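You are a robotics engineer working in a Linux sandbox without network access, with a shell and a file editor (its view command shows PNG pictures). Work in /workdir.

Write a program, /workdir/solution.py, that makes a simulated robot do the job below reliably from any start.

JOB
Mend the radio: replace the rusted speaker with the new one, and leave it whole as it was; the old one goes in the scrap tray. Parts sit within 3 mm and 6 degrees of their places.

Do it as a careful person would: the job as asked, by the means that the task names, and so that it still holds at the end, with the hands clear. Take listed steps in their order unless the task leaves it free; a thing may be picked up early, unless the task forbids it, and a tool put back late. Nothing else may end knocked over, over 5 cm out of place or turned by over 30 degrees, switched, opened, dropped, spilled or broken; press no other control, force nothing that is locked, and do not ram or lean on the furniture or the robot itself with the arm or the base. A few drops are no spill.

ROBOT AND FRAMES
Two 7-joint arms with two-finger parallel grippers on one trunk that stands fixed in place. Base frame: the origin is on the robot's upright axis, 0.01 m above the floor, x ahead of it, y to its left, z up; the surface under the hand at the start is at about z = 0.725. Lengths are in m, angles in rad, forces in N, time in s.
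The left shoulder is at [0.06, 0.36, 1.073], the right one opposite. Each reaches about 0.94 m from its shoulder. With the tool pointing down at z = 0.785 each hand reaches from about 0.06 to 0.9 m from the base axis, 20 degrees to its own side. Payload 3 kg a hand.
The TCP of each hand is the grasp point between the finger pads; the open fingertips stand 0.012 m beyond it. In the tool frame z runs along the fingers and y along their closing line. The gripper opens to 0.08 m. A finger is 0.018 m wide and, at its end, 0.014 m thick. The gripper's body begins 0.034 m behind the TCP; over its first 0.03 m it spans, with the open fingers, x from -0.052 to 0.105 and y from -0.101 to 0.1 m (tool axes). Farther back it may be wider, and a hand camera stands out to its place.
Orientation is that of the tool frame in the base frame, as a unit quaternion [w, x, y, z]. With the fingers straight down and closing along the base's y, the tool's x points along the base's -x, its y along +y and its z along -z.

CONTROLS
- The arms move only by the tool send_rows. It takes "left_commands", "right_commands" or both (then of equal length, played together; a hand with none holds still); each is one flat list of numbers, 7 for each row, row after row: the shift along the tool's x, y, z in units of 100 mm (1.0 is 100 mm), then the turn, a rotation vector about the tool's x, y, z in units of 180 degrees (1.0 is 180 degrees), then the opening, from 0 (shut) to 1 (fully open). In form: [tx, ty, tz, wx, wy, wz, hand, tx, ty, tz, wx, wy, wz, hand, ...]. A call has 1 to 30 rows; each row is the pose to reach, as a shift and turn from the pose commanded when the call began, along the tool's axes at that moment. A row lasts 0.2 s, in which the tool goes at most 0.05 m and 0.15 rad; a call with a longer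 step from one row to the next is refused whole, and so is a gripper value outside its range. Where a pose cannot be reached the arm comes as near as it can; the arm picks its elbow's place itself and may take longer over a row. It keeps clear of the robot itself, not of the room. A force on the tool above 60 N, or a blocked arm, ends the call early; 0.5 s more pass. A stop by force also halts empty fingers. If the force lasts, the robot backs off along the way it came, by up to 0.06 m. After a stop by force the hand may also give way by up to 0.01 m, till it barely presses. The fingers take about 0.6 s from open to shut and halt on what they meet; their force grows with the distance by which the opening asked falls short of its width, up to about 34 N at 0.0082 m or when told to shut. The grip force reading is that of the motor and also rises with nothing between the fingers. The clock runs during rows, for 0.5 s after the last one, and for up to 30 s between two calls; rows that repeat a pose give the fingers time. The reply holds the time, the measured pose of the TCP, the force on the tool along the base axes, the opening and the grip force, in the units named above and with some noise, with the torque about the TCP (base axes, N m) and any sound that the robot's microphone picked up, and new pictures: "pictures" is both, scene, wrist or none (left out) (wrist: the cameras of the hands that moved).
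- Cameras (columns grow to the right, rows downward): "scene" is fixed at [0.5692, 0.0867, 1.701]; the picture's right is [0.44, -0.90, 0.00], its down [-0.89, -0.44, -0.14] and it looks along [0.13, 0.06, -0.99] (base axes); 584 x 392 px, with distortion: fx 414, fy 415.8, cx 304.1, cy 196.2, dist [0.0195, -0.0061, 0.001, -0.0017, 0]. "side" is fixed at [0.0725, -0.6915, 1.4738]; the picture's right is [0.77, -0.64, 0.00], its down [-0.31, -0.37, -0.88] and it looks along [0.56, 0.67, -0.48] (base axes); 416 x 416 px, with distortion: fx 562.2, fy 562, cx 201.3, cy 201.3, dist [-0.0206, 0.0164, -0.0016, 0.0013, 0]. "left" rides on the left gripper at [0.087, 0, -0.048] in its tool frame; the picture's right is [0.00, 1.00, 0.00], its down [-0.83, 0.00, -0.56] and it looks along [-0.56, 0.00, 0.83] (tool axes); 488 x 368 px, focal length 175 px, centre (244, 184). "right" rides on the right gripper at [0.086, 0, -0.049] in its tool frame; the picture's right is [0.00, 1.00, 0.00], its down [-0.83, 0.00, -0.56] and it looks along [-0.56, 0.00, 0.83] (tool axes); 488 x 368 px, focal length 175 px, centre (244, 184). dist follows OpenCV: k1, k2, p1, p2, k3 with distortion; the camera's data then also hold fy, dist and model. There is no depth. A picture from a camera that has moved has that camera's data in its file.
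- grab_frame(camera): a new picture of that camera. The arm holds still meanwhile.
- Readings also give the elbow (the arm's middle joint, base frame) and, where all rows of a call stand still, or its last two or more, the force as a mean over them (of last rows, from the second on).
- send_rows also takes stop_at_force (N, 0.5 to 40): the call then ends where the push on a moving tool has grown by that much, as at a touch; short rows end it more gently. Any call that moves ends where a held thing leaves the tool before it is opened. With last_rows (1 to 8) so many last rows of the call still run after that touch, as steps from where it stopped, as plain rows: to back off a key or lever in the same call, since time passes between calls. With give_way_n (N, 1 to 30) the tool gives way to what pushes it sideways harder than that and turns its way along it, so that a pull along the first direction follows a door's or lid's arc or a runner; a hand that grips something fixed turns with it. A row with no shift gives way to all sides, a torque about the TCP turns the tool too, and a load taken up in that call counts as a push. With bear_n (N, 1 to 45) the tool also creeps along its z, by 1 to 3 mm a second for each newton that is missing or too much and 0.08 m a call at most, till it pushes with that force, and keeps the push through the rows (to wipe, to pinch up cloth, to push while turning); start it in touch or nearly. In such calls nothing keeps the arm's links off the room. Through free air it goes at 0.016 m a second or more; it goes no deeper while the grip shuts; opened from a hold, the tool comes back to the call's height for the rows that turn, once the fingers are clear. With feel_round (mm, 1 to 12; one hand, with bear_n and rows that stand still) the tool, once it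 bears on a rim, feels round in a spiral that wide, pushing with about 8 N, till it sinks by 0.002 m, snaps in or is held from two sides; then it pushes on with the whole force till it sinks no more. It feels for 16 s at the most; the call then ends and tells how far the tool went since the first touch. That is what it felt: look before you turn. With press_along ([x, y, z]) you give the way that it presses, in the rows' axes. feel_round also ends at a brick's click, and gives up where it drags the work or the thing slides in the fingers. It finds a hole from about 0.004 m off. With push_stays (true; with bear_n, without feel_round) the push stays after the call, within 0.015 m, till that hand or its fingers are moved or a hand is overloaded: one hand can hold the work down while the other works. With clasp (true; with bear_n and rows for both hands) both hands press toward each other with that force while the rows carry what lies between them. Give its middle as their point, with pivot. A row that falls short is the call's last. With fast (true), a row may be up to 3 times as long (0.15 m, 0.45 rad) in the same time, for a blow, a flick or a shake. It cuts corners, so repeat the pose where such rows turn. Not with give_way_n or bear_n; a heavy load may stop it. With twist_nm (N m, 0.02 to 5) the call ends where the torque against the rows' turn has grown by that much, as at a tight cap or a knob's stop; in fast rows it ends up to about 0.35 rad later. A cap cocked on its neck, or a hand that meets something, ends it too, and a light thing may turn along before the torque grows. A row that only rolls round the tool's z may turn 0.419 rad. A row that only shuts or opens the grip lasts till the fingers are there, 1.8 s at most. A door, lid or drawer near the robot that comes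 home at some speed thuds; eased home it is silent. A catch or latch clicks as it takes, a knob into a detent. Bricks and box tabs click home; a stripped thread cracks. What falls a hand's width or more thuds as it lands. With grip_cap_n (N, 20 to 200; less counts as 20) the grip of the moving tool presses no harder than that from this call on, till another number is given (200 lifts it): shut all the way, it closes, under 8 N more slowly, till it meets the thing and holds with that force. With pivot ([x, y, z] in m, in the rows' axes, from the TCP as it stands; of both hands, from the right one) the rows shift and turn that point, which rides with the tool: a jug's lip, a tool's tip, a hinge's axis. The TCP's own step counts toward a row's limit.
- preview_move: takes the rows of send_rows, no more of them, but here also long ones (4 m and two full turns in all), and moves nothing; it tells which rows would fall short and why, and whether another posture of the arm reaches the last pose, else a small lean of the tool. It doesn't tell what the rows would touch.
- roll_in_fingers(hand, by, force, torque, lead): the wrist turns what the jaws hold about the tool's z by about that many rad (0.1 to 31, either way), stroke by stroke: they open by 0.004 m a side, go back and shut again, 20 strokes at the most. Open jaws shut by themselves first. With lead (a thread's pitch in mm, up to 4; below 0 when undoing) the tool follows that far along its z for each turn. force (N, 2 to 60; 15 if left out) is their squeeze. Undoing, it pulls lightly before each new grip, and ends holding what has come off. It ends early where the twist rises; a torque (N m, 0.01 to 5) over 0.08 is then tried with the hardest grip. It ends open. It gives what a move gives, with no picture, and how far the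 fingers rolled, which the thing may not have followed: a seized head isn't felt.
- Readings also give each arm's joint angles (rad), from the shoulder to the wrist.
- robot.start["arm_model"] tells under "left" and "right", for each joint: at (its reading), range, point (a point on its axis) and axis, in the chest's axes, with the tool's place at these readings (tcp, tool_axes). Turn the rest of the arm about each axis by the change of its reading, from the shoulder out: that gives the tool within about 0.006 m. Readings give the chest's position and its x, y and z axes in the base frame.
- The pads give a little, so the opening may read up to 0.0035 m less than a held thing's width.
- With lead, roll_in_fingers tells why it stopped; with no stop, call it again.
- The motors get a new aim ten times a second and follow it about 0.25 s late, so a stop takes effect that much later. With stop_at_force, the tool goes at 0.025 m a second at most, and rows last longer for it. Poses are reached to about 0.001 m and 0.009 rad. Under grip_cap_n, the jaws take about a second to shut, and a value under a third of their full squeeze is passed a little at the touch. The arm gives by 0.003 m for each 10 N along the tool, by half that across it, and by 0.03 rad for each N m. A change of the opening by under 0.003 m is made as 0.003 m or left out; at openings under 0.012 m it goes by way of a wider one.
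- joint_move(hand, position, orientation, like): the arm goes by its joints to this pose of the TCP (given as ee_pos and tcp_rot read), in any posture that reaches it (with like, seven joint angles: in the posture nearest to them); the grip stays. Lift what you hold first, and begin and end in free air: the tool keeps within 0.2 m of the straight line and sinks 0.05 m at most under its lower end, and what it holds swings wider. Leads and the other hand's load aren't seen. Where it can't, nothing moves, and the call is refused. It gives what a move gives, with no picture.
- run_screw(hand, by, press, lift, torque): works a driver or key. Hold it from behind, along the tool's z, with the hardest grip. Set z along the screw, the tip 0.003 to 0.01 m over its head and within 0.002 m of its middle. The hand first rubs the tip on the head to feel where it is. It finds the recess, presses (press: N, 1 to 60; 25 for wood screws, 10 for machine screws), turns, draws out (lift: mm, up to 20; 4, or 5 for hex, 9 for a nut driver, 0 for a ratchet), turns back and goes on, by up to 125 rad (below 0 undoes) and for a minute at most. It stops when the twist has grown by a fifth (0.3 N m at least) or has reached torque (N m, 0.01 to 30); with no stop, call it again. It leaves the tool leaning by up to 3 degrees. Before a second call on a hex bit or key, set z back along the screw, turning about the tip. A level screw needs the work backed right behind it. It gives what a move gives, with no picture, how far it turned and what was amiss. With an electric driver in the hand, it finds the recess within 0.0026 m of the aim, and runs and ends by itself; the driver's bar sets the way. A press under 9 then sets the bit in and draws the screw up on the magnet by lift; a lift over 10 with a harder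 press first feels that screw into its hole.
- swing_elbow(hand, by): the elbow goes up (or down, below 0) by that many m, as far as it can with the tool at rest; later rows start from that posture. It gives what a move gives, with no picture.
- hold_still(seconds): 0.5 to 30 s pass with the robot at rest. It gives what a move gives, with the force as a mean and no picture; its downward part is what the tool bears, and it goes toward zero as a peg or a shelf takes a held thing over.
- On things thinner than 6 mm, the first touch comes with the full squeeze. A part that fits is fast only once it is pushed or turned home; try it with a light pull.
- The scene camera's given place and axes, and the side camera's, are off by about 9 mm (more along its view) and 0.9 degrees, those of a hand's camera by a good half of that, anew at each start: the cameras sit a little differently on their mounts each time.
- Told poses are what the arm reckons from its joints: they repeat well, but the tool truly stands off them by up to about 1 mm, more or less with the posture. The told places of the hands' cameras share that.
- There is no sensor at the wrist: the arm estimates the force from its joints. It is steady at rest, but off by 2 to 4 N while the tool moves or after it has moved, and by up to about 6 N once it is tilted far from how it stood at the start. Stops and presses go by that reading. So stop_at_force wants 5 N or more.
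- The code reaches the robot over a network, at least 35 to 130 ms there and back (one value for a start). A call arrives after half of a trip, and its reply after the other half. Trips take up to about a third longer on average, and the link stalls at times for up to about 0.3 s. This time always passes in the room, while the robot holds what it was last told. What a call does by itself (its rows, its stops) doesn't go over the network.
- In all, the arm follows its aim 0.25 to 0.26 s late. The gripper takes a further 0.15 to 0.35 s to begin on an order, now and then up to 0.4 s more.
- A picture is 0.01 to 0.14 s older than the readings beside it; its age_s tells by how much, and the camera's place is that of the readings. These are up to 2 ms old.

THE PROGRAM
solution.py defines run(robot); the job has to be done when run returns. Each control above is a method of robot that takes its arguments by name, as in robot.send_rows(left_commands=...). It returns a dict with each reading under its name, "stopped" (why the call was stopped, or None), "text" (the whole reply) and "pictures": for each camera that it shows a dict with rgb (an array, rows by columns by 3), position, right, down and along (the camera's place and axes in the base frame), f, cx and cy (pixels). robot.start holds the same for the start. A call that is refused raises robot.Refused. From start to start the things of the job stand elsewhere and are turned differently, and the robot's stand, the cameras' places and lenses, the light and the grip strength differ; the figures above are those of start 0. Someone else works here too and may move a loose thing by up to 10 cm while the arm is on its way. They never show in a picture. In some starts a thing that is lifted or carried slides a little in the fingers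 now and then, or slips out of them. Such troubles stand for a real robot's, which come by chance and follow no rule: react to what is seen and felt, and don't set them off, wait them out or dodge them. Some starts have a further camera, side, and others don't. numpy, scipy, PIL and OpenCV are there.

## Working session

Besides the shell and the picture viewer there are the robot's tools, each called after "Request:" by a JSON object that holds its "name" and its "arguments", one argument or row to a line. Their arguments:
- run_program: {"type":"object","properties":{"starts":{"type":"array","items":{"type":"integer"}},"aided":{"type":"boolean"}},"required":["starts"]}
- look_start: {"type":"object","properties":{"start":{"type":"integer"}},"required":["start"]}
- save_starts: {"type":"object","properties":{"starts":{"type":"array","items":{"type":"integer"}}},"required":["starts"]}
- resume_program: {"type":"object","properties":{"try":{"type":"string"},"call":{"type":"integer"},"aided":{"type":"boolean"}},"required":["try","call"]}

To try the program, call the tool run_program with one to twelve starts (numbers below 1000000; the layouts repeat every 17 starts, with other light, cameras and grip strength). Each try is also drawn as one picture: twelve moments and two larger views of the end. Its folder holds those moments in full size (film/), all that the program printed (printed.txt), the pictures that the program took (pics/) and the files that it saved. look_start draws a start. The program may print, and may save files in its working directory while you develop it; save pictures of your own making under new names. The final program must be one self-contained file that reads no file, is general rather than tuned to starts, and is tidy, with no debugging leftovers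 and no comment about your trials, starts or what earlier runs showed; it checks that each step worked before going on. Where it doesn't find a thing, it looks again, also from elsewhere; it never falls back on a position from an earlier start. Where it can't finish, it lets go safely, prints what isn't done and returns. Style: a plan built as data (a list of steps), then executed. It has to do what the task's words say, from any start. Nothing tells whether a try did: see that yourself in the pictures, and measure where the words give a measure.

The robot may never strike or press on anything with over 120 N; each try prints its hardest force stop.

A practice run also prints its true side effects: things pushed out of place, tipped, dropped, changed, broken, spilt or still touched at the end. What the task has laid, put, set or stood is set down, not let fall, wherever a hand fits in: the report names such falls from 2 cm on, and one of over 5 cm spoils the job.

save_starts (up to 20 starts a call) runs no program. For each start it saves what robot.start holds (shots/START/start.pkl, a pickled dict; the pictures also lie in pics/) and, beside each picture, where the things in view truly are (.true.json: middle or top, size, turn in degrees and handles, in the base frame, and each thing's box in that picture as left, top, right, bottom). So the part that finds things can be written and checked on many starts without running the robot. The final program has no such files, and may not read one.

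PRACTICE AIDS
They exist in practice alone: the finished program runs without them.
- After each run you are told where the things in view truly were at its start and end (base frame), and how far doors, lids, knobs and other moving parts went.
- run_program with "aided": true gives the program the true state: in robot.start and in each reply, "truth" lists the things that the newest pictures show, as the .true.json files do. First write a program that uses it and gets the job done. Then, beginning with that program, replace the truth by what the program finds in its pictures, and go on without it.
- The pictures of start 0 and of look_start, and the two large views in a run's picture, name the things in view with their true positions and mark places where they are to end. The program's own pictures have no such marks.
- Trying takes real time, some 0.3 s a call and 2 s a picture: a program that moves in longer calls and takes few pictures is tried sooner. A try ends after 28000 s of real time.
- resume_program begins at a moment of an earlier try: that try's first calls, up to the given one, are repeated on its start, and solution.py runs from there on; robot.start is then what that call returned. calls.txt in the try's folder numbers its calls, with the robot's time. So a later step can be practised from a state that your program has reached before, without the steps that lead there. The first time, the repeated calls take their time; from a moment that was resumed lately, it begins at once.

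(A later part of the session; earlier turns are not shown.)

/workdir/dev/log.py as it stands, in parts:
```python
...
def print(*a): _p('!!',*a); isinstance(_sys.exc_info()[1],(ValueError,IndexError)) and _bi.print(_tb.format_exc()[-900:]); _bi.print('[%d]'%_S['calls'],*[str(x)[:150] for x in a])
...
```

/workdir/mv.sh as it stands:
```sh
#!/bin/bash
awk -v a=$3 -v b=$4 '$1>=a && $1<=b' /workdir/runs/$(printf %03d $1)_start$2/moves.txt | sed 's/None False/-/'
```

Request:
{"name": "run_program", "arguments": {
  "starts": [277,278,279,280,281,282,283,284],
  "aided": true
}}

```text
start 277: the program ran to its end; ended at 751 s after 444 calls; force stops 0; side effects: none; picture: runs/070_start277/film.png
truly, at the start (base frame, m): new speaker middle [0.68, -0.02, 0.74], turned -125.0 degrees; radio chassis middle [0.784, 0.223, 0.783], turned -92.0 degrees; flat battery pack middle [0.783, 0.198, 0.785], turned -92.0 degrees; belt clip middle [0.785, 0.258, 0.799], turned -92.0 degrees; scrap tray top [0.693, 0.447, 0.737], turned -92.0 degrees; log book middle [0.588, -0.259, 0.742], turned -88.0 degrees; scrap tray middle [0.693, 0.447, 0.744], turned -92.0 degrees
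truly, at the end (base frame, m): new speaker middle [0.783, 0.193, 0.751], turned -123.0 degrees; radio chassis middle [0.784, 0.223, 0.783], turned -92.0 degrees; flat battery pack middle [0.783, 0.199, 0.785], turned -93.0 degrees; belt clip middle [0.785, 0.259, 0.799], turned -93.0 degrees; rusted speaker middle [0.692, 0.449, 0.744], turned -90.0 degrees; scrap tray top [0.695, 0.447, 0.737], turned -92.0 degrees; scrap tray middle [0.695, 0.447, 0.744], turned -92.0 degrees; yellow t-shirt middle [0.771, -0.396, 0.738], its own corners (two of the hem, then the upper outer ends) [[0.994, -0.127, 0.735], [0.973, -0.624, 0.735], [0.631, -0.758, 0.736], [0.932, -0.106, 0.736]], the middle of its top edge [0.901, -0.489, 0.739], 61% lying open; log book middle [0.588, -0.259, 0.742], turned -88.0 degrees; radio housing middle [0.785, 0.277, 0.771], turned -92.0 degrees; torch middle [0.772, -0.748, 0.777], turned -92.0 degrees; earpiece case middle [0.852, -0.741, 0.745], turned -92.0 degrees
[316] lower_into chassis False touch at [ 0.95  0.22  6.92 -0.17 -0.55  0.24]
[404] lower_into radio False touch at [ 0.33 -2.55 25.91 -3.44  0.28  0.05]
[409] lower_into radio False touch at [ 0.   -2.78 25.81 -3.41  0.38  0.04]
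[417] radio to holder: the radio came to rest too high
[444] The radio is mended.
calls 444 pics 81 sim 751 real 570

start 278: the program ran to its end; ended at 713 s after 422 calls; force stops 0; side effects: none; picture: runs/070_start278/film.png
truly, at the start (base frame, m): new speaker middle [0.673, 0.032, 0.736], turned -96.0 degrees; radio chassis middle [0.81, 0.239, 0.778], turned -91.0 degrees; flat battery pack middle [0.81, 0.215, 0.78], turned -91.0 degrees; belt clip middle [0.811, 0.274, 0.795], turned -91.0 degrees; scrap tray top [0.714, 0.461, 0.734], turned -91.0 degrees; log book middle [0.627, -0.248, 0.739], turned -87.0 degrees; scrap tray middle [0.714, 0.461, 0.74], turned -91.0 degrees
truly, at the end (base frame, m): new speaker middle [0.81, 0.208, 0.747], turned -95.0 degrees; radio chassis middle [0.81, 0.238, 0.778], turned -91.0 degrees; flat battery pack middle [0.809, 0.214, 0.78], turned -91.0 degrees; belt clip middle [0.81, 0.273, 0.795], turned -91.0 degrees; rusted speaker middle [0.714, 0.463, 0.74], turned -90.0 degrees; scrap tray top [0.715, 0.461, 0.734], turned -91.0 degrees; scrap tray middle [0.715, 0.461, 0.74], turned -91.0 degrees; yellow t-shirt middle [0.814, -0.38, 0.734], its own corners (two of the hem, then the upper outer ends) [[1.03, -0.105, 0.731], [1.021, -0.603, 0.731], [0.683, -0.745, 0.733], [0.967, -0.086, 0.733]], the middle of its top edge [0.946, -0.47, 0.736], 61% lying open; log book middle [0.627, -0.248, 0.739], turned -87.0 degrees; radio housing middle [0.81, 0.291, 0.767], turned -91.0 degrees; torch middle [0.823, -0.732, 0.776], turned -91.0 degrees; earpiece case middle [0.903, -0.723, 0.742], turned -91.0 degrees
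[321] still v61 chassis False e0.03 c0.16 TRUE d[-17.3 -97.6   1.2] yaw+0.3 tilt 0
[422] The radio is mended.
calls 422 pics 78 sim 713 real 532

start 279: the program ran to its end; ended at 740 s after 463 calls; force stops 0; side effects: none; picture: runs/070_start279/film.png
truly, at the start (base frame, m): new speaker middle [0.752, -0.012, 0.747], turned -73.0 degrees; radio chassis middle [0.812, 0.209, 0.792], turned -92.0 degrees; flat battery pack middle [0.811, 0.184, 0.793], turned -92.0 degrees; belt clip middle [0.813, 0.246, 0.809], turned -92.0 degrees; scrap tray top [0.719, 0.433, 0.744], turned -92.0 degrees; log book middle [0.62, -0.274, 0.748], turned -88.0 degrees
truly, at the end (base frame, m): new speaker middle [0.812, 0.178, 0.758], turned -74.0 degrees; radio chassis middle [0.812, 0.209, 0.792], turned -91.0 degrees; flat battery pack middle [0.811, 0.184, 0.793], turned -92.0 degrees; belt clip middle [0.813, 0.246, 0.809], turned -92.0 degrees; rusted speaker middle [0.72, 0.43, 0.751], turned -90.0 degrees; scrap tray top [0.719, 0.433, 0.744], turned -92.0 degrees; scrap tray middle [0.719, 0.433, 0.751], turned -92.0 degrees; log book middle [0.62, -0.274, 0.748], turned -88.0 degrees; yellow t-shirt middle [0.806, -0.41, 0.745], its own corners (two of the hem, then the upper outer ends) [[1.026, -0.138, 0.742], [1.009, -0.636, 0.742], [0.669, -0.772, 0.744], [0.963, -0.118, 0.743]], the middle of its top edge [0.936, -0.502, 0.746], 61% lying open; radio housing middle [0.812, 0.265, 0.779], turned -91.0 degrees; torch middle [0.809, -0.761, 0.788], turned -92.0 degrees; earpiece case middle [0.89, -0.754, 0.753], turned -92.0 degrees
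[348] still v61 chassis False e0.02 c0.29 TRUE d[ 26.2 -47.3   1.1] yaw+2.6 tilt 0
[463] The radio is mended.
calls 463 pics 78 sim 740 real 603

start 280: the program ran to its end; ended at 693 s after 412 calls; force stops 0; side effects: none; picture: runs/070_start280/film.png
truly, at the start (base frame, m): new speaker middle [0.626, -0.054, 0.75], turned -77.0 degrees; radio chassis middle [0.793, 0.159, 0.793], turned -97.0 degrees; flat battery pack middle [0.79, 0.135, 0.794], turned -97.0 degrees; belt clip middle [0.797, 0.195, 0.809], turned -97.0 degrees; scrap tray top [0.719, 0.39, 0.747], turned -97.0 degrees; log book middle [0.562, -0.307, 0.752], turned -93.0 degrees; scrap tray middle [0.719, 0.39, 0.754], turned -97.0 degrees
truly, at the end (base frame, m): new speaker middle [0.789, 0.13, 0.761], turned -78.0 degrees; radio chassis middle [0.792, 0.16, 0.793], turned -97.0 degrees; flat battery pack middle [0.789, 0.136, 0.794], turned -97.0 degrees; belt clip middle [0.796, 0.195, 0.809], turned -97.0 degrees; rusted speaker middle [0.716, 0.389, 0.754], turned -89.0 degrees; scrap tray top [0.719, 0.39, 0.747], turned -97.0 degrees; yellow t-shirt middle [0.736, -0.457, 0.748], its own corners (two of the hem, then the upper outer ends) [[0.977, -0.205, 0.745], [0.92, -0.699, 0.745], [0.569, -0.807, 0.747], [0.916, -0.179, 0.746]], the middle of its top edge [0.858, -0.559, 0.749], 61% lying open; scrap tray middle [0.719, 0.39, 0.754], turned -97.0 degrees; log book middle [0.562, -0.307, 0.752], turned -93.0 degrees; radio housing middle [0.797, 0.213, 0.781], turned -97.0 degrees
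[346] lower_into battery False touch at [ 0.49  0.16 16.34  0.24  0.01  0.06]
[412] The radio is mended.
calls 412 pics 73 sim 693 real 532

start 281: the program ran to its end; ended at 724 s after 437 calls; force stops 0; side effects: none; picture: runs/070_start281/film.png
truly, at the start (base frame, m): new speaker middle [0.715, -0.094, 0.747], turned -84.0 degrees; radio chassis middle [0.816, 0.146, 0.79], turned -98.0 degrees; flat battery pack middle [0.813, 0.122, 0.791], turned -98.0 degrees; belt clip middle [0.821, 0.18, 0.806], turned -98.0 degrees; scrap tray top [0.746, 0.377, 0.745], turned -98.0 degrees; scrap tray middle [0.746, 0.377, 0.753], turned -98.0 degrees; radio housing middle [0.822, 0.198, 0.778], turned -98.0 degrees
truly, at the end (base frame, m): new speaker middle [0.812, 0.117, 0.758], turned -84.0 degrees; radio chassis middle [0.817, 0.146, 0.79], turned -97.0 degrees; flat battery pack middle [0.813, 0.122, 0.791], turned -97.0 degrees; belt clip middle [0.821, 0.181, 0.806], turned -98.0 degrees; rusted speaker middle [0.745, 0.373, 0.752], turned -89.0 degrees; scrap tray top [0.747, 0.377, 0.745], turned -98.0 degrees; yellow t-shirt middle [0.749, -0.47, 0.746], its own corners (two of the hem, then the upper outer ends) [[0.995, -0.221, 0.743], [0.929, -0.715, 0.743], [0.577, -0.817, 0.744], [0.934, -0.194, 0.744]], the middle of its top edge [0.87, -0.574, 0.747], 61% lying open; log book middle [0.578, -0.317, 0.75], turned -94.0 degrees; scrap tray middle [0.747, 0.377, 0.753], turned -98.0 degrees; radio housing middle [0.822, 0.198, 0.778], turned -97.0 degrees
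[345] still v65 battery False e0.08 c-0.24 TRUE d[-57.    1.9   0.6] yaw-3.3 tilt 0
[437] The radio is mended.
calls 437 pics 81 sim 724 real 542

start 282: the program ran to its end; ended at 722 s after 445 calls; force stops 0; side effects: none; picture: runs/070_start282/film.png
truly, at the start (base frame, m): new speaker middle [0.637, 0.04, 0.731], turned -89.0 degrees; radio chassis middle [0.79, 0.221, 0.772], turned -93.0 degrees; flat battery pack middle [0.789, 0.198, 0.774], turned -93.0 degrees; belt clip middle [0.792, 0.254, 0.788], turned -93.0 degrees; scrap tray top [0.701, 0.446, 0.729], turned -93.0 degrees; log book middle [0.592, -0.26, 0.735], turned -89.0 degrees; scrap tray middle [0.701, 0.446, 0.737], turned -93.0 degrees
truly, at the end (base frame, m): new speaker middle [0.789, 0.193, 0.742], turned -93.0 degrees; radio chassis middle [0.79, 0.221, 0.772], turned -93.0 degrees; flat battery pack middle [0.789, 0.197, 0.774], turned -93.0 degrees; belt clip middle [0.792, 0.254, 0.788], turned -93.0 degrees; rusted speaker middle [0.697, 0.444, 0.736], turned -90.0 degrees; scrap tray top [0.701, 0.446, 0.729], turned -93.0 degrees; scrap tray middle [0.701, 0.446, 0.737], turned -93.0 degrees; yellow t-shirt middle [0.775, -0.398, 0.73], its own corners (two of the hem, then the upper outer ends) [[0.999, -0.13, 0.727], [0.975, -0.627, 0.727], [0.633, -0.759, 0.728], [0.936, -0.108, 0.728]], the middle of its top edge [0.904, -0.492, 0.731], 61% lying open; log book middle [0.592, -0.26, 0.735], turned -89.0 degrees; radio housing middle [0.791, 0.271, 0.761], turned -93.0 degrees; torch middle [0.773, -0.749, 0.774], turned -93.0 degrees; earpiece case middle [0.854, -0.743, 0.737], turned -93.0 degrees
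[295] still v53 board False e0.09 c-0.19 TRUE d[-55.7 -22.6   0.6] yaw-0.4 tilt 0
[445] The radio is mended.
calls 445 pics 78 sim 722 real 548

start 283: the program ran to its end; ended at 810 s after 474 calls; force stops 0; side effects: none; picture: runs/070_start283/film.png
truly, at the start (base frame, m): new speaker middle [0.766, 0.021, 0.747], turned -94.0 degrees; radio chassis middle [0.788, 0.271, 0.789], turned -88.0 degrees; flat battery pack middle [0.789, 0.247, 0.791], turned -88.0 degrees; belt clip middle [0.787, 0.306, 0.806], turned -88.0 degrees; scrap tray top [0.681, 0.488, 0.744], turned -88.0 degrees; scrap tray middle [0.681, 0.488, 0.751], turned -88.0 degrees; log book middle [0.629, -0.224, 0.75], turned -84.0 degrees
truly, at the end (base frame, m): new speaker middle [0.788, 0.241, 0.758], turned -88.0 degrees; radio chassis middle [0.789, 0.271, 0.789], turned -88.0 degrees; flat battery pack middle [0.789, 0.246, 0.791], turned -88.0 degrees; belt clip middle [0.787, 0.306, 0.806], turned -88.0 degrees; rusted speaker middle [0.679, 0.488, 0.751], turned -90.0 degrees; scrap tray top [0.681, 0.488, 0.744], turned -88.0 degrees; scrap tray middle [0.681, 0.488, 0.751], turned -88.0 degrees; radio housing middle [0.786, 0.324, 0.777], turned -88.0 degrees; log book middle [0.629, -0.224, 0.75], turned -84.0 degrees; yellow t-shirt middle [0.823, -0.347, 0.745], its own corners (two of the hem, then the upper outer ends) [[1.025, -0.061, 0.742], [1.041, -0.559, 0.742], [0.711, -0.718, 0.741], [0.961, -0.045, 0.742]], the middle of its top edge [0.96, -0.43, 0.746], 61% lying open; torch middle [0.85, -0.697, 0.79], turned -88.0 degrees; earpiece case middle [0.93, -0.685, 0.751], turned -88.0 degrees
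[412] radio to holder: the load slipped in the left hand
[424] HANDOVER radio
[474] The radio is mended.
calls 474 pics 88 sim 810 real 734

start 284: the program ran to its end; ended at 834 s after 497 calls; force stops 0; side effects: none; picture: runs/070_start284/film.png
truly, at the start (base frame, m): new speaker middle [0.651, 0.037, 0.742], turned -125.0 degrees; radio chassis middle [0.79, 0.207, 0.787], turned -92.0 degrees; flat battery pack middle [0.789, 0.181, 0.789], turned -92.0 degrees; belt clip middle [0.791, 0.245, 0.805], turned -92.0 degrees; scrap tray top [0.698, 0.431, 0.739], turned -92.0 degrees; log book middle [0.599, -0.277, 0.744], turned -88.0 degrees; scrap tray middle [0.698, 0.431, 0.746], turned -92.0 degrees
truly, at the end (base frame, m): new speaker middle [0.79, 0.175, 0.754], turned -137.0 degrees; radio chassis middle [0.791, 0.207, 0.788], turned -92.0 degrees; flat battery pack middle [0.79, 0.181, 0.789], turned -92.0 degrees; belt clip middle [0.791, 0.245, 0.805], turned -92.0 degrees; rusted speaker middle [0.699, 0.429, 0.746], turned -90.0 degrees; scrap tray top [0.698, 0.431, 0.739], turned -92.0 degrees; scrap tray middle [0.698, 0.431, 0.746], turned -92.0 degrees; yellow t-shirt middle [0.784, -0.412, 0.74], its own corners (two of the hem, then the upper outer ends) [[1.004, -0.14, 0.737], [0.988, -0.638, 0.737], [0.648, -0.775, 0.738], [0.941, -0.12, 0.738]], the middle of its top edge [0.915, -0.504, 0.741], 61% lying open; log book middle [0.599, -0.277, 0.744], turned -88.0 degrees; radio housing middle [0.791, 0.263, 0.775], turned -92.0 degrees; torch middle [0.788, -0.763, 0.784], turned -92.0 degrees; earpiece case middle [0.868, -0.756, 0.747], turned -92.0 degrees
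[40] make handy new speaker: the load slipped in the left hand
[298] lower_into ring False touch at [ 1.08 -0.49  8.97 -0.23 -0.05 -0.14]
[324] lower_into board False touch at [ 0.22 -0.24  3.26  0.06 -0.48  0.11]
[327] put in board: the load slipped in the left hand
[497] The radio is mended.
calls 497 pics 92 sim 834 real 642
```

```bash
cd /workdir && awk '$1>=385' runs/070_start277/log.txt | sed 's/single \[[^]]*\] //; s/aim \[[^]]*\] //; s/  */ /g' | cut -c1-220 | grep -v settle; cat src/e_bench.py | sed -n '/def track_held/,/^    def [a-z_]*(self.*$/p' | head -50
```

```text
 387 track v69 radio True (660.4 127.6 733.1 y-2.3 t0.0) joint [-0.56 -0.16 0.1 ] e0.59 c0.43 e0.68 c0.72 TRUE d[-0.8 0.1 -0.3] yaw-0.3 tilt 0
 387 track v69 clip True (661.2 164.4 785.2 y-2.8 t0.0) joint [-0.64 1.38 -0.48] e0.58 c0.94 e0.85 c0.97 TRUE d[-0.8 1.4 -0.9] yaw+0.2 tilt 0
 390 text: ['heard: snap']
 390 touch_down left dz 0.6
 391 == STEP radio to holder t=654 real 473 cpu 30 rss 417 356
 393 track v70 radio True (660.8 127.1 733.1 y-2.4 t0.0) joint [ 0.48 -0.52 -0.08] e0.39 c0.46 e0.67 c0.68 TRUE d[-0.3 -0.5 -0.3] yaw-0.4 tilt 0
 396 still v71 radio True e0.59 c0.64 TRUE d[-0.3 -0.5 -0.3] yaw-0.4 tilt 0
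 398 grasp radio left (-12.5, 22, 64, -90, 6) dw -0.6 off [-0.26 -0.59 -0.1 ]
 401 held v72 radio wide [-12.18 7.99 -18.89] used [ 0.02 -0.01 0.12 0. -0.02 -0. ] e0.15 c0.19 e0.16 c0.26 TRUE d[-0.7 5.7 17.6] yaw+1.5 tilt 12
 404 !! lower_into radio False touch at [ 0.33 -2.55 25.91 -3.44 0.28 0.05]
 406 held v73 radio wide [-11.51 9.54 -17.34] used [ 0.09 0.02 0.19 0.02 -0.05 -0. ] e0.16 c0.08 e0.15 c0.10 TRUE d[-0.9 5.6 17.6] yaw+1.4 tilt 11
 409 !! lower_into radio False touch at [ 0. -2.78 25.81 -3.41 0.38 0.04]
 412 let_go radio (662.3 127.3 733.1 y-2.6 t0.0) held at [ 0.6 -0.13 21.44 -0.21 -1.07 0.37] push -0.1
 417 !! radio to holder: the radio came to rest too high
 424 lie v77 radio True c0.54 e0.72 g0.32 tilt 0 at [ 1. 49. 32.] alt c-0.02 t6 TRUE d[-0.7 0.2 -0.3] yaw+0.1 tilt 0
 424 found radio (663.9 122.8 733.1 y-2.9 t0.0) TRUE d[-0.7 0.2 -0.3] yaw+0.1 tilt 0
 424 rests radio True False
 426 track v78 radio True (664.4 122.6 733.1 y-3.0 t0.0) joint [ 0.53 -0.12 -0.14] e0.38 c0.47 e0.68 c0.69 TRUE d[-0.1 0.1 -0.3] yaw-0.0 tilt 0
 429 still v79 radio True e0.61 c0.57 TRUE d[-0.1 0.1 -0.3] yaw-0.0 tilt 0
 431 grasp radio left (-12.5, 22, 64, -90, 6) dw -0.7 off [0.67 0.35 0.11]
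 434 held v80 radio wide [ 0.02 -0.26 -0.09] used [ 0.04 -0.27 -0.23 0.03 -0.04 -0. ] e0.66 c0.03 e0.66 c0.03 TRUE d[-0.4 0.6 0. ] yaw-0.4 tilt 0
 437 lower_into radio True touch at [ 0.34 0.76 0.52 -0.04 -0.27 -0.08]
 437 let_go radio (783.3 222.8 741.1 y-2.6 t0.0) held at [ 0.34 0.76 0.52 -0.04 -0.27 -0.08] push -2.5
 443 track v81 radio True (783.7 223.5 741.1 y-2.3 t0.0) joint [0.3 0.69 0.26] e0.51 c0.75 e0.79 c0.83 TRUE d[-0.5 -0.1 -0.3] yaw-0.3 tilt 0
 443 == STEP clear hands t=748 real 568 cpu 46 rss 417 307
 444 !! The radio is mended.
    def track_held(self, arm, view):
        """Updates how a thing lies in the fingers from a picture, and notes whether it slid askew.

        The more often it has been gripped anew for that, the clearer the sign has to be.
        """
        thing = self.held_by(arm)
        seen, others = thing.moved_to(view.tool @ thing.offset), self.standing() + view.hands
        found = refine(view, seen, others, view.tool, (0.4, 0.4, 0.2, 0.1, 0.15, 0))
        slid = match(view, seen, others, view.tool,
                     lattice((12, 1.2), None, (12, 1.2), None, (20, 2), None), (1, 0.3, 1, 0.2, 2, 0))
        doubt = 0.15 + 0.07 * self.misses['hold', thing.name]
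        if slid.edges > found.edges + doubt and max(apart(slid.pose, seen.pose)) > 1.5:
            along, _, deeper, _, pitch, _ = steps_of(inv(view.tool) @ slid.pose @ inv(thing.offset))
            found, thing.askew = slid, np.any(np.abs([along, deeper, pitch]) > (7, 1.5, 1.5))
            self.misses['hold', thing.name] += thing.askew
        thing.offset = inv(view.tool) @ found.pose
```

```bash
cd /workdir && cat dev/vis.py; cat src/c_vision.py
```

```text
import sys; sys.path.insert(0,'/workdir')
from tools import *
for f in sorted(glob.glob('/workdir/src/[a-z]_*.py')): exec(compile(open(f).read(),f,'exec'))
exec(open('/workdir/dev/restore.py').read())
np.set_printoptions(precision=2,suppress=True,linewidth=190)
def overlay(view,items,k=3,crop=True,gamma=0.75,pad=12):
    """items: (to_camera, outline)"""
    im=(255*np.clip(view.rgb/230.,0,1)**gamma).astype(np.uint8); im=up(im,k); allp=[]
    for fr,e in items:
        if not len(e.points): continue
        px,n=view.trace(fr,e); gap,cl=view.nearest_edges(px,n,2); allp.append(px[view.inside(px)])
        for p,g,c,w in zip(px,gap,cl,e.weights):
            col=(255,0,255) if c<0.3 else (0,255,0) if abs(g)<0.4 else (255,255,0) if abs(g)<0.9 else (255,0,0)
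            q=((p+0.5)*k-0.5)*16
            if np.abs(q).max()<1e6: cv2.circle(im,(int(q[0]),int(q[1])),22 if w==1 else 14,col,-1,cv2.LINE_AA,4)
    if crop and allp and len(np.concatenate(allp)):
        a=np.concatenate(allp); lo=np.maximum(a.min(0)-pad,0)*k; hi=(a.max(0)+pad)*k
        im=im[int(lo[1]):int(hi[1]),int(lo[0]):int(hi[0])]
    return flip(im)
def show(view,things,k=3,**kw):
    return overlay(view,[(inv(view.camera)@t.frame,outline(t,view.eye,view.hands+[o for o in things if o is not t])) for t in things],k,**kw)
def pack(ims,W=1500):
    rows=[];cur=[];w=0
    for i in ims:
        if w+i.shape[1]>W and cur: rows.append(cur);cur=[];w=0
        cur.append(i);w+=i.shape[1]+4
    rows.append(cur)
    H=sum(max(i.shape[0] for i in r)+4 for r in rows); Wm=max(sum(i.shape[1]+4 for i in r) for r in rows)
    G=np.zeros((H,Wm,3),np.uint8);y=0
    for r in rows:
        x=0
        for i in r: G[y:y+i.shape[0],x:x+i.shape[1]]=i; x+=i.shape[1]+4
        y+=max(i.shape[0] for i in r)+4
    return G
class _Fake: start=start(0)
def moment(run,n):
    """job and view as they were at picture n of a run"""
    d=pk(run,'v%03d'%n); job=_restore(Job(_Fake),d['state']); pic=dict(d['pic']); pic['rgb']=cv2.imdecode(pic['rgb'],1)
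    arm=getattr(job,d['side']); view=View(pic,arm.lens); other=job.right if arm is job.left else job.left
    view.hands=arm.hand(view.tool)+other.hand(other.pose); view.width=arm.width; view.truth=d['truth']; view.arm=arm; view.n=n; view.call=d['call']
    return job,view
def nviews(run): return len(glob.glob(rundir(run)+'/v*.pkl'))
restore=_restore
# ---------------------------------------------------------------- vision

Outline = namedtuple('Outline', 'points tangents weights')
Patches = namedtuple('Patches', 'points colours weights')

# Hue and its tolerance, range of saturation, range of brightness; the fingers count as white.
COLOURS = {
    'table': (206, 26, (0.19, 0.52), (0.25, 0.9)),
    'blue': (222, 25, (0.5, 1), (0.15, 1)),
    'orange': (17, 15, (0.45, 1), (0.55, 2)),
    'red': (3, 21, (0.54, 1), (0.15, 0.75)),
    'rust': (17, 17.5, (0.3, 0.9), (0.08, 0.75)),
    'brass': (44, 16, (0.22, 0.8), (0.2, 2)),
    'shaded brass': (95, 70, (0.16, 1), (0.1, 2)),
    'green': (130, 38, (0.3, 1), (0.07, 1)),
    'silver': (0, 180, (0, 0.2), (0.48, 2)),
    'shaded silver': (0, 180, (0, 0.27), (0.33, 2)),
    'grey': (0, 180, (0, 0.17), (0.12, 0.75)),
    'black': (0, 180, (0, 0.35), (0, 0.45)),
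    'any': (0, 180, (0, 1), (0, 2)),
}
LAYER = {colour: layer for layer, colour in enumerate(COLOURS)}


def outline(thing, eye, others=()):
    """The edges of a thing that show from the eye, in the thing's own frame."""
    shape, frame = thing.shape, thing.frame
    sight = unit(carry(inv(frame), eye[None]) - shape.corner)
    shows_a, shows_b = ((face * sight).sum(1) > 0 for face in (shape.face_a, shape.face_b))
    outward = shape.face_a + shape.face_b
    across = unit(np.cross(shape.tangent, sight))
    across *= np.sign((across * outward).sum(1, keepdims=True) + 1e-9)
    bulge = np.where((shows_a & shows_b)[:, None], unit(outward), across)
    points = shape.corner + shape.bevel * (bulge - outward)

    distance = norm(carry(frame, shape.corner) - eye, axis=1)
    (reach_a, colour_a, axis_a), (reach_b, colour_b, axis_b) = (
        cast(eye, unit(carry(frame, shape.corner + side * across) - eye), [thing, *others])
        for side in (-0.04, 0.04))
    crease = (axis_a != axis_b) | (np.abs(reach_a - reach_b) > 1.5)
    weights = np.where(colour_a != colour_b, 1.0, 0.4 * crease)
    keep = (shows_a | shows_b) & (np.minimum(reach_a, reach_b) > distance - 0.8) & (weights > 0)
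    keep &= ~shape.sheet | (outward[:, 2] * frame[2, 2] > 0)
    return Outline(points[keep], shape.tangent[keep], weights[keep])


def patches(thing, eye, others=()):
    """Spots on a thing, which should have its colours, and spots round it, which should not."""
    shape = thing.shape
    spots = np.random.default_rng(0).uniform(shape.low - [7, 7, 0], shape.high + [7, 7, 0], (200, 3))
    sight = carry(thing.frame, spots) - eye
    reach, colours, _ = cast(eye, unit(sight), [thing])
    on = colours != 'table'
    reach, colours = np.where(on, reach, norm(sight, axis=1)), np.where(on, colours, shape.colour)
    shown = reach < cast(eye, unit(sight), others)[0] + 1
    weights = np.where(on, 1 / max((on & shown).sum(), 1), -0.5 / max((~on & shown).sum(), 1))
    points = carry(inv(thing.frame), eye + reach[:, None] * unit(sight))
    return Patches(points[shown], [LAYER[colour] for colour in colours[shown]], weights[shown])


def balanced(weights, normals):
    """Weights under which a long thing's ends count nearly as much as its sides."""
    alike = ((normals @ (normals.T * weights @ normals)) * normals).sum(1)
    return weights / np.sqrt(alike + 4)


def told_pose(picture):
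    pose = np.eye(4)
    pose[:3] = np.transpose([picture[key] for key in ('right', 'down', 'along', 'position')])
    return motion(steps_of(pose) * [1000, 1000, 1000, 1, 1, 1])


class Lens:
    """A hand camera: its told place on the tool, how far it is off that, and its white."""

    def __init__(self, mount):
        self.mount, self.error, self.white = mount, np.eye(4), np.full(3, 200.0)


class View:
    """One picture of a hand camera."""

    def __init__(self, picture, lens, hands=()):
        self.lens, self.hands, self.told = lens, list(hands), told_pose(picture)
        self.focal, self.centre = picture['f'], np.array([picture['cx'], picture['cy']]) - 0.5
        self.rgb = cv2.GaussianBlur(np.float32(picture['rgb'] * (200 / lens.white)), (0, 0), 0.6)

    @property
    def camera(self):
        return self.told @ self.lens.error

    @property
    def tool(self):
        return self.told @ inv(self.lens.mount)

    @property
    def eye(self):
        return self.camera[:3, 3]

    def pixels(self, points):
        """Where points of the camera's frame lie in the picture."""
        return self.centre + self.focal * points[..., :2] / np.maximum(points[..., 2:], 1)

    def project(self, points):
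        return self.pixels(carry(inv(self.camera), points))

    def inside(self, pixels, margin=3):
        size = np.array(self.rgb.shape[1::-1])
        return ((pixels > margin) & (pixels < size - 1 - margin)).all(-1)

    def trace(self, to_camera, edges):
        """The pixels of an outline and its normals there."""
        pixels = self.pixels(carry(to_camera, edges.points))
        along = unit(self.pixels(carry(to_camera, edges.points + 0.1 * edges.tangents)) - pixels)
        return pixels, along[..., ::-1] * [1, -1]

    def read(self, maps, layers, pixels):
        """Values of a stack of maps at pixels; outside the picture, those of its border."""
        column, row = np.moveaxis(np.clip(pixels + 0.5, 0, np.array(maps.shape[:0:-1]) - 1), -1, 0)
        return maps[layers, row.astype(int), column.astype(int)]

    @property
    @lru_cache(maxsize=4)
    def edge_maps(self):
        """For eight directions: how much each pixel looks like an edge with that normal."""
        soft = cv2.GaussianBlur(self.rgb, (0, 0), 0.68)
        down, right = np.gradient(soft, axis=(0, 1))
        slopes = np.array([norm(np.cos(a) * right + np.sin(a) * down, axis=2)
                           for a in np.arange(8) * np.pi / 8])
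        clear = np.maximum(slopes - 1.5 * np.roll(slopes, 4, 0), 0)
        return np.array([cv2.GaussianBlur(layer / (layer + 5), (0, 0), 0.8) for layer in clear])

    def edges_at(self, pixels, normals):
        layers = np.round(np.arctan2(normals[..., 1], normals[..., 0]) * 8 / np.pi).astype(int) % 8
        return self.read(self.edge_maps, layers, pixels)

    def edge_score(self, to_cameras, edges):
        """How well an outline lies on edges, for each of many similar frames."""
        normals = self.trace(to_cameras[len(to_cameras) // 2], edges)[1]
        pixels = self.pixels(carry(to_cameras, edges.points))
        weights = balanced(edges.weights, normals)
        return self.edges_at(pixels, normals) @ weights / max(weights.sum(), 2)

    @property
    @lru_cache(maxsize=5)
    def colour_maps(self):
        """For each colour: 1 where it shows, 0 where another does, a little where nothing does."""
        hue, saturation, value = cv2.split(cv2.cvtColor(self.rgb / 200, cv2.COLOR_RGB2HSV))
        maps = np.float32([(np.abs(wrap(hue - middle)) <= tolerance) & (pale <= saturation)
                           & (saturation <= rich) & (dark <= value) & (value <= bright)
                           for middle, tolerance, (pale, rich), (dark, bright) in COLOURS.values()])
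        maps[[LAYER['black'], LAYER['shaded silver']]] *= 1 - maps[LAYER['table']]
        maps[LAYER['red']] *= self.rgb[..., 1] < 0.46 * self.rgb[..., 0]
        maps[LAYER['rust']] *= 1 - maps[LAYER['red']]
        hidden = np.ones(hue.shape, np.uint8)
        hidden[1:-1, 1:-1] = 0
        for piece in self.hands[:3]:
            for solid in piece.shape.solids:
                corners = self.project(carry(piece.frame, corners_of(solid)))
                cv2.fillConvexPoly(hidden, cv2.convexHull(corners.astype(np.int32)), 1)
        maps[:, hidden > 0] = 0.3
        return maps

    def colour_at(self, colour, points):
        return self.read(self.colour_maps, LAYER[colour], self.project(points))

    def colour_score(self, to_cameras, spots):
        pixels = self.pixels(carry(to_cameras, spots.points))
        return self.read(self.colour_maps, spots.colours, pixels) @ spots.weights

    def nearest_edges(self, pixels, normals, reach):
        """How far along each normal the picture has an edge, and how clear that edge is."""
        if not len(pixels):
            return np.zeros((2, 0))
        offsets = np.arange(-reach - 1.25, reach + 1.3, 0.5)
        profile = 0
        for aside in (-1, 0, 1):
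            start = pixels + aside * normals[:, ::-1] * [1, -1]
            spots = (start[:, None] + offsets[:, None] * normals[:, None]).astype(np.float32)
            profile += cv2.remap(self.rgb, spots, None, cv2.INTER_CUBIC) / 3
        slope = norm(profile[:, 2:] - profile[:, :-2], axis=2)
        before, here, after = slope[:, :-2], slope[:, 1:-1], slope[:, 2:]
        places = offsets[2:-2] + 0.25 * (after - before) / np.maximum(2 * here - before - after, 1e-6)
        peak = (here >= before) & (here > after)
        merit = peak * np.sqrt(here) * np.exp(-0.5 * (offsets[2:-2] / (0.6 * reach)) ** 2)
        best = np.arange(len(pixels)), merit.argmax(1)
        clarity = peak[best] * np.clip((here[best] - 4) / 12, 0, 1) * self.inside(pixels)
        return np.where(peak[best], places[best], 0), clarity


def fit(sightings, to_cameras, spread, reaches=(3, 2.5, 2, 2, 1.5, 1.5)):
    """Parameters that lay outlines on the pictures' edges, and each outline's share that fits.

    sightings are (view, outline) pairs; to_cameras(parameters) gives the frame of each outline
    in its camera; spread tells how far from zero each parameter is likely to be.
    """
    spread = np.asarray(spread, float)
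    free = np.flatnonzero(spread)
    values = np.zeros(len(spread))
    nudges = 1e-3 * np.diag(spread)[free]
    for reach in reaches:
        frames = zip(to_cameras(values), *(to_cameras(values + nudge) for nudge in nudges))
        slopes, gaps, weights, shares = [], [], [], []
        for (view, edges), (frame, *nudged) in zip(sightings, frames):
            pixels, normals = view.trace(frame, edges)
            gap, clarity = view.nearest_edges(pixels, normals, reach)
            shifted = view.pixels(carry(np.array(nudged), edges.points))
            slopes.append(1e3 * ((shifted - pixels) * normals).sum(2).T)
            gaps.append(gap)
            weights.append(clarity * edges.weights)
            shown = balanced(edges.weights * view.inside(pixels), normals)
            shares.append(shown * clarity @ (np.abs(gap) < 1.2) / max(shown.sum(), 2.5))
        slope, gap, weight = map(np.concatenate, (slopes, gaps, weights))
        step = np.zeros(len(free))
        for _ in range(4):
            trust = weight / (1 + ((gap - slope @ step) / (0.5 * reach)) ** 2) ** 2
            step = np.linalg.solve(slope.T * trust @ slope + np.eye(len(free)),
                                   slope.T @ (trust * gap) - values[free] / spread[free])
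        values[free] += step * spread[free]
    return values, shares


def lattice(*spans):
    """All motions with shifts and turns within these (range, step) pairs; None holds one still."""
    axes = [np.arange(-(span[0] // span[1]), span[0] // span[1] + 1) * span[1] if span else [0]
            for span in spans]
    return motion(list(itertools.product(*axes)))


def in_batches(function, items):
    return np.concatenate([function(some) for some in np.array_split(items, len(items) // 2000 + 1)])


def finger_outline(width):
    points = np.concatenate([np.linspace(a, b, 12) for a, b in FINGER_EDGES]) + [0, width / 2, 0]
    tangents = np.repeat([unit(np.subtract(b, a)) for a, b in FINGER_EDGES], 12, 0)
    both = [np.concatenate([values, values * [1, -1, 1]]) for values in (points, tangents)]
    return Outline(*both, np.ones(2 * len(points)))


def scores(view, thing, others, poses):
    """How well a thing would match the picture at each of many poses near its own."""
    frames = inv(view.camera) @ poses @ inv(thing.pose) @ thing.frame
    edges, spots = outline(thing, view.eye, others), patches(thing, view.eye, others)
    edges = Outline(*(values[::len(values) // 150 + 1] for values in edges))
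    return view.edge_score(frames, edges) + 0.6 * view.colour_score(frames, spots)


Match = namedtuple('Match', 'pose edges colours sighting')


def refine(view, thing, others, pivot, spread, earlier=()):
    """Fits a thing's pose, turning it about the pivot, and tells how well it then matches."""
    sighting = view, outline(thing, view.eye, others)
    sightings = [sighting, *earlier]

    def to_cameras(steps):
        frame = pivot @ motion(steps) @ inv(pivot) @ thing.frame
        return [inv(seen.camera) @ frame for seen, _ in sightings]

    steps, shares = fit(sightings, to_cameras, spread)
    colours = view.colour_score(to_cameras(steps)[0], patches(thing, view.eye, others))
    return Match(pivot @ motion(steps) @ inv(pivot) @ thing.pose, shares[0], colours, sighting)


def match(view, thing, others, pivot, motions, spread, tries=1):
    """The best match of a thing among these motions about the pivot, refined."""
    poses = pivot @ motions @ inv(pivot) @ thing.pose
    merit, found = scores(view, thing, others, poses), []
    for _ in range(tries):
        best = merit.argmax()
        found.append(refine(view, thing.moved_to(poses[best]), others, pivot @ motions[best], spread))
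        merit[norm(poses[:, :3, 3] - poses[best, :3, 3], axis=1) < 3.1] = -1
    return max(found, key=quality)


def quality(found):
    return found.edges + found.colours


def believable(found):
    return found.edges > 0.33 and quality(found) > 0.9


def mistaken(view, thing, others):
    """Tells whether what was taken for the upright ring lacks its collar, as a speaker does."""
    if thing.shape is not RING or tilt_of(thing.pose) > 20:
        return False
    collar = Thing(COLLAR, thing.pose, thing.scale)
    return refine(view, collar, others, thing.pose, (0.5, 0.5, 0, 0, 0, 0)).edges < 0.7
```

```bash
cd /workdir/dev && cat sv2.py; python3 sv2.py 1 70:277:72 70:277:80
```

```text
from vis import *
ims=[]
for a in sys.argv[2:]:
    r,s,n=a.split(':'); raw=n.endswith('r'); job,view=moment((int(r),int(s)),int(n.strip('r')))
    ims.append(show(view,[] if raw else job.others(),int(sys.argv[1]),crop=False))
save('/workdir/tmp/a.png',pack(ims,2000))
```

View /workdir/tmp/a.png

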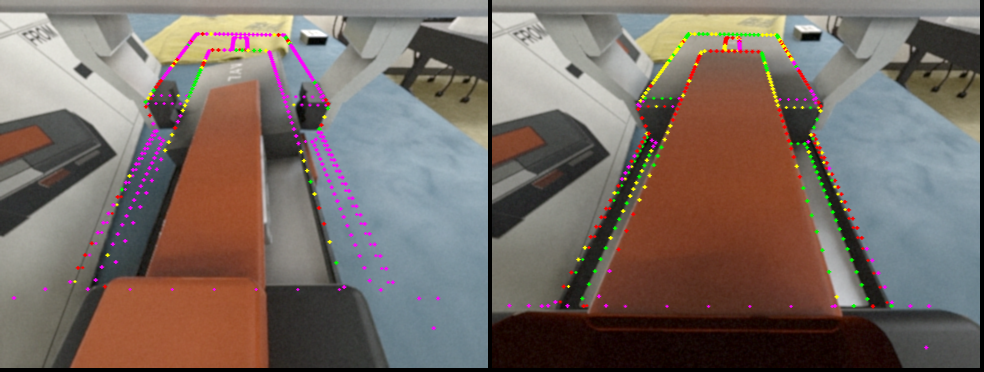

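```bash
cd /workdir && ./mv.sh 70 277 397 413 | sed 's/ j .*//; s/aim ([^)]*) //' | cut -c1-140; python3 - <<'E'
import glob,re,collections
import numpy as np
D=collections.defaultdict(list)
for f in sorted(glob.glob('/workdir/runs/05[5-9]*/log.txt')+glob.glob('/workdir/runs/0[67]*/log.txt')):
    W={int(l.split()[0]):float(re.search(r' w (\S+)',l)[1]) for l in open(f.replace('log','moves')) if ' left ' in l}
    w0=None
    for l in open(f):
        n=l.split()[0]
        if ' grasp ' in l and ' left ' in l: w0=W.get(int(n))
        m=re.search(r'held v(\d+) (.*?) wide .*e(\S+) c(\S+) e(\S+) c(\S+)(.*)',l)
        if m:
            if m[2]=='radio' and f[14:17]<'064': continue
            dw=W.get(int(n)-1,0)-(w0 or 0)
            D[m[2]].append((float(m[3]),float(m[5]),round(dw,1),f[14:26],m[1],'SLID' in l,re.sub(' +',' ',m[7])))
for k,v in D.items():
    v.sort(); print(k,len(v),'median e %.2f'%v[len(v)//2][0],'dw',np.percentile([x[2] for x in v],[0,5,50,95,100]))
    for x in v[:3]: print('   ',x)
E
```

```text
397 left rise 15 7 False pose (660.9 114.8 768.9 y-92.6 t6.0) F 0 0 0.6 w 79.3
398 left open_to 2 - pose (660.9 114.8 768.9 y-92.6 t6.0) F 1 0 0.6 w 63.6
399 left rise 4 - pose (660.5 114.5 780.6 y-92.6 t6.2) F 0 0 -5.9 w 63.6
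400 left travel 12 - pose (781.9 211.0 803.3 y-92.5 t6.3) F -2 0 1.2 w 61.7
402 left lower_into 1 - pose (782.8 211.8 806.6 y-92.5 t9.4) F -2 1 -1.1 w 61.7
403 left lower_into 2 7 True pose (783.3 210.1 803.6 y-92.5 t9.4) F 2 -1 -0.7 w 61.6
404 left rise 6 - pose (782.8 211.0 830.4 y-92.5 t10.1) F 0 0 -5.0 w 61.6
405 left travel 5 - pose (783.4 210.8 803.4 y-92.6 t6.2) F 3 2 -0.5 w 61.5
407 left lower_into 1 - pose (782.2 211.1 806.6 y-92.6 t9.1) F 1 1 -2.3 w 61.5
408 left lower_into 2 7 True pose (783.0 209.8 803.7 y-92.6 t9.3) F 2 -1 -0.6 w 61.4
409 left rise 6 - pose (782.4 210.5 829.9 y-92.6 t10.1) F -1 0 -5.6 w 61.4
410 left travel 14 - pose (662.5 115.7 790.6 y-92.0 t6.6) F 4 2 5.6 w 61.1
411 left travel 2 - pose (662.1 115.7 790.5 y-92.2 t6.1) F 7 4 12.7 w 61.0
412 left rise 6 7 True pose (661.7 114.9 790.7 y-92.2 t6.2) F -1 1 -0.1 w 61.0
413 left open_to 2 - pose (662.5 115.7 790.7 y-92.2 t6.2) F 1 -0 -0.1 w 77.0Traceback (most recent call last):
  File "<stdin>", line 8, in <module>
IndexError: list index out of range
```

```bash
cd /workdir && cat > dev/helds.py <<'E'
import glob,re,collections
import numpy as np
D=collections.defaultdict(list)
for f in sorted(glob.glob('/workdir/runs/05[5-9]*/log.txt')+glob.glob('/workdir/runs/0[6789]*/log.txt')):
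    W={int(l.split()[0]):float(re.search(r' w (\S+)',l)[1]) for l in open(f.replace('log','moves')) if ' left ' in l}
    w0=None
    for l in open(f):
        if not l.split(): continue
        n=l.split()[0]
        if ' grasp ' in l and ' left ' in l: w0=W.get(int(n))
        m=re.search(r'held v(\d+) (.*?) wide .*e(\S+) c(\S+) e(\S+) c(\S+)(.*)',l)
        if m:
            if m[2]=='radio' and f[14:17]<'064': continue
            dw=W.get(int(n)-1,0)-(w0 or 0)
            D[m[2]].append((float(m[3]),float(m[5]),round(dw,1),f[14:26],m[1],'SLID' in l,re.sub(' +',' ',m[7])))
for k,v in D.items():
    v.sort(); print(k,len(v),'median e %.2f'%v[len(v)//2][0],'dw',np.percentile([x[2] for x in v],[0,5,50,95,100]).round(1))
    for x in v[:6 if k=='radio' else 2]: print('   ',*x)
E
python3 dev/helds.py
```

```text
new speaker 58 median e 0.83 dw [-0.2 -0.1  0.   0.   0. ]
    0.55 0.84 0.0 055_start234 61 True  TRUE d[ 1.2 -0.4 -0.2] yaw+0.0 tilt 0
    0.58 0.78 -0.1 059_start258 46 True  TRUE d[ 7.8 -1. -4.5] yaw+0.0 tilt 0
ring 66 median e 0.84 dw [-0.4  0.   0.   0.   0. ]
    0.68 0.67 -0.4 065_start273 50 False  TRUE d[0.7 0.5 0.9] yaw+0.0 tilt 0
    0.69 0.74 0.0 058_start262 51 False  
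board 64 median e 0.77 dw [-0.4 -0.2  0.   0.   0. ]
    0.1 0.82 0.0 055_start236 67 True  TRUE d[ 1.4 -1. 0.3] yaw-0.3 tilt 1
    0.11 0.75 0.0 055_start234 73 True  TRUE d[ 0.8 -1. -0.4] yaw+0.3 tilt 2
can 73 median e 0.91 dw [-0.3  0.   0.   0.   0. ]
    0.52 1.0 0.0 058_start258 98 True  
    0.59 0.92 0.0 058_start258 94 True  
chassis 62 median e 0.97 dw [-0.2  0.   0.   0.   0. ]
    0.53 0.96 0.0 055_start227 63 True  TRUE d[0.1 0.3 0. ] yaw-0.3 tilt 4
    0.55 0.96 0.0 055_start237 74 True  TRUE d[1.1 0.2 0.6] yaw-0.3 tilt 4
battery 60 median e 0.76 dw [-0.3 -0.   0.   0.   0. ]
    0.35 0.69 0.0 057_start253 72 False  TRUE d[-0.1 -0.5 0.5] yaw+0.1 tilt 0
    0.35 0.8 -0.3 055_start237 83 True  TRUE d[ 0.8 -0.6 1. ] yaw-0.1 tilt 0
clip 56 median e 0.91 dw [-0.3  0.   0.   0.   0. ]
    0.34 0.98 0.0 065_start271 67 False  TRUE d[-0.3 -0.2 1. ] yaw-0.4 tilt 0
    0.41 0.92 -0.3 056_start245 71 True  TRUE d[-0.2 2.1 0.7] yaw+0.4 tilt 1
radio 40 median e 0.74 dw [-2.1 -0.1  0.   0.   0. ]
    0.15 0.16 -1.9 070_start277 72 False  TRUE d[-0.7 5.7 17.6] yaw+1.5 tilt 12
    0.16 0.15 -2.1 070_start277 73 False  TRUE d[-0.9 5.6 17.6] yaw+1.4 tilt 11
    0.31 0.84 0.0 064_start267 53 True  TRUE d[-0.6 -8.9 1.7] yaw+0.4 tilt 1
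    0.66 0.66 0.0 070_start277 80 False  TRUE d[-0.4 0.6 0. ] yaw-0.4 tilt 0
    0.67 0.71 0.0 070_start280 72 False  TRUE d[ 1.2 -1.2 1.6] yaw+0.0 tilt 0
    0.69 0.69 0.0 065_start271 71 False  TRUE d[0.5 0. 1. ] yaw+0.1 tilt 0
```

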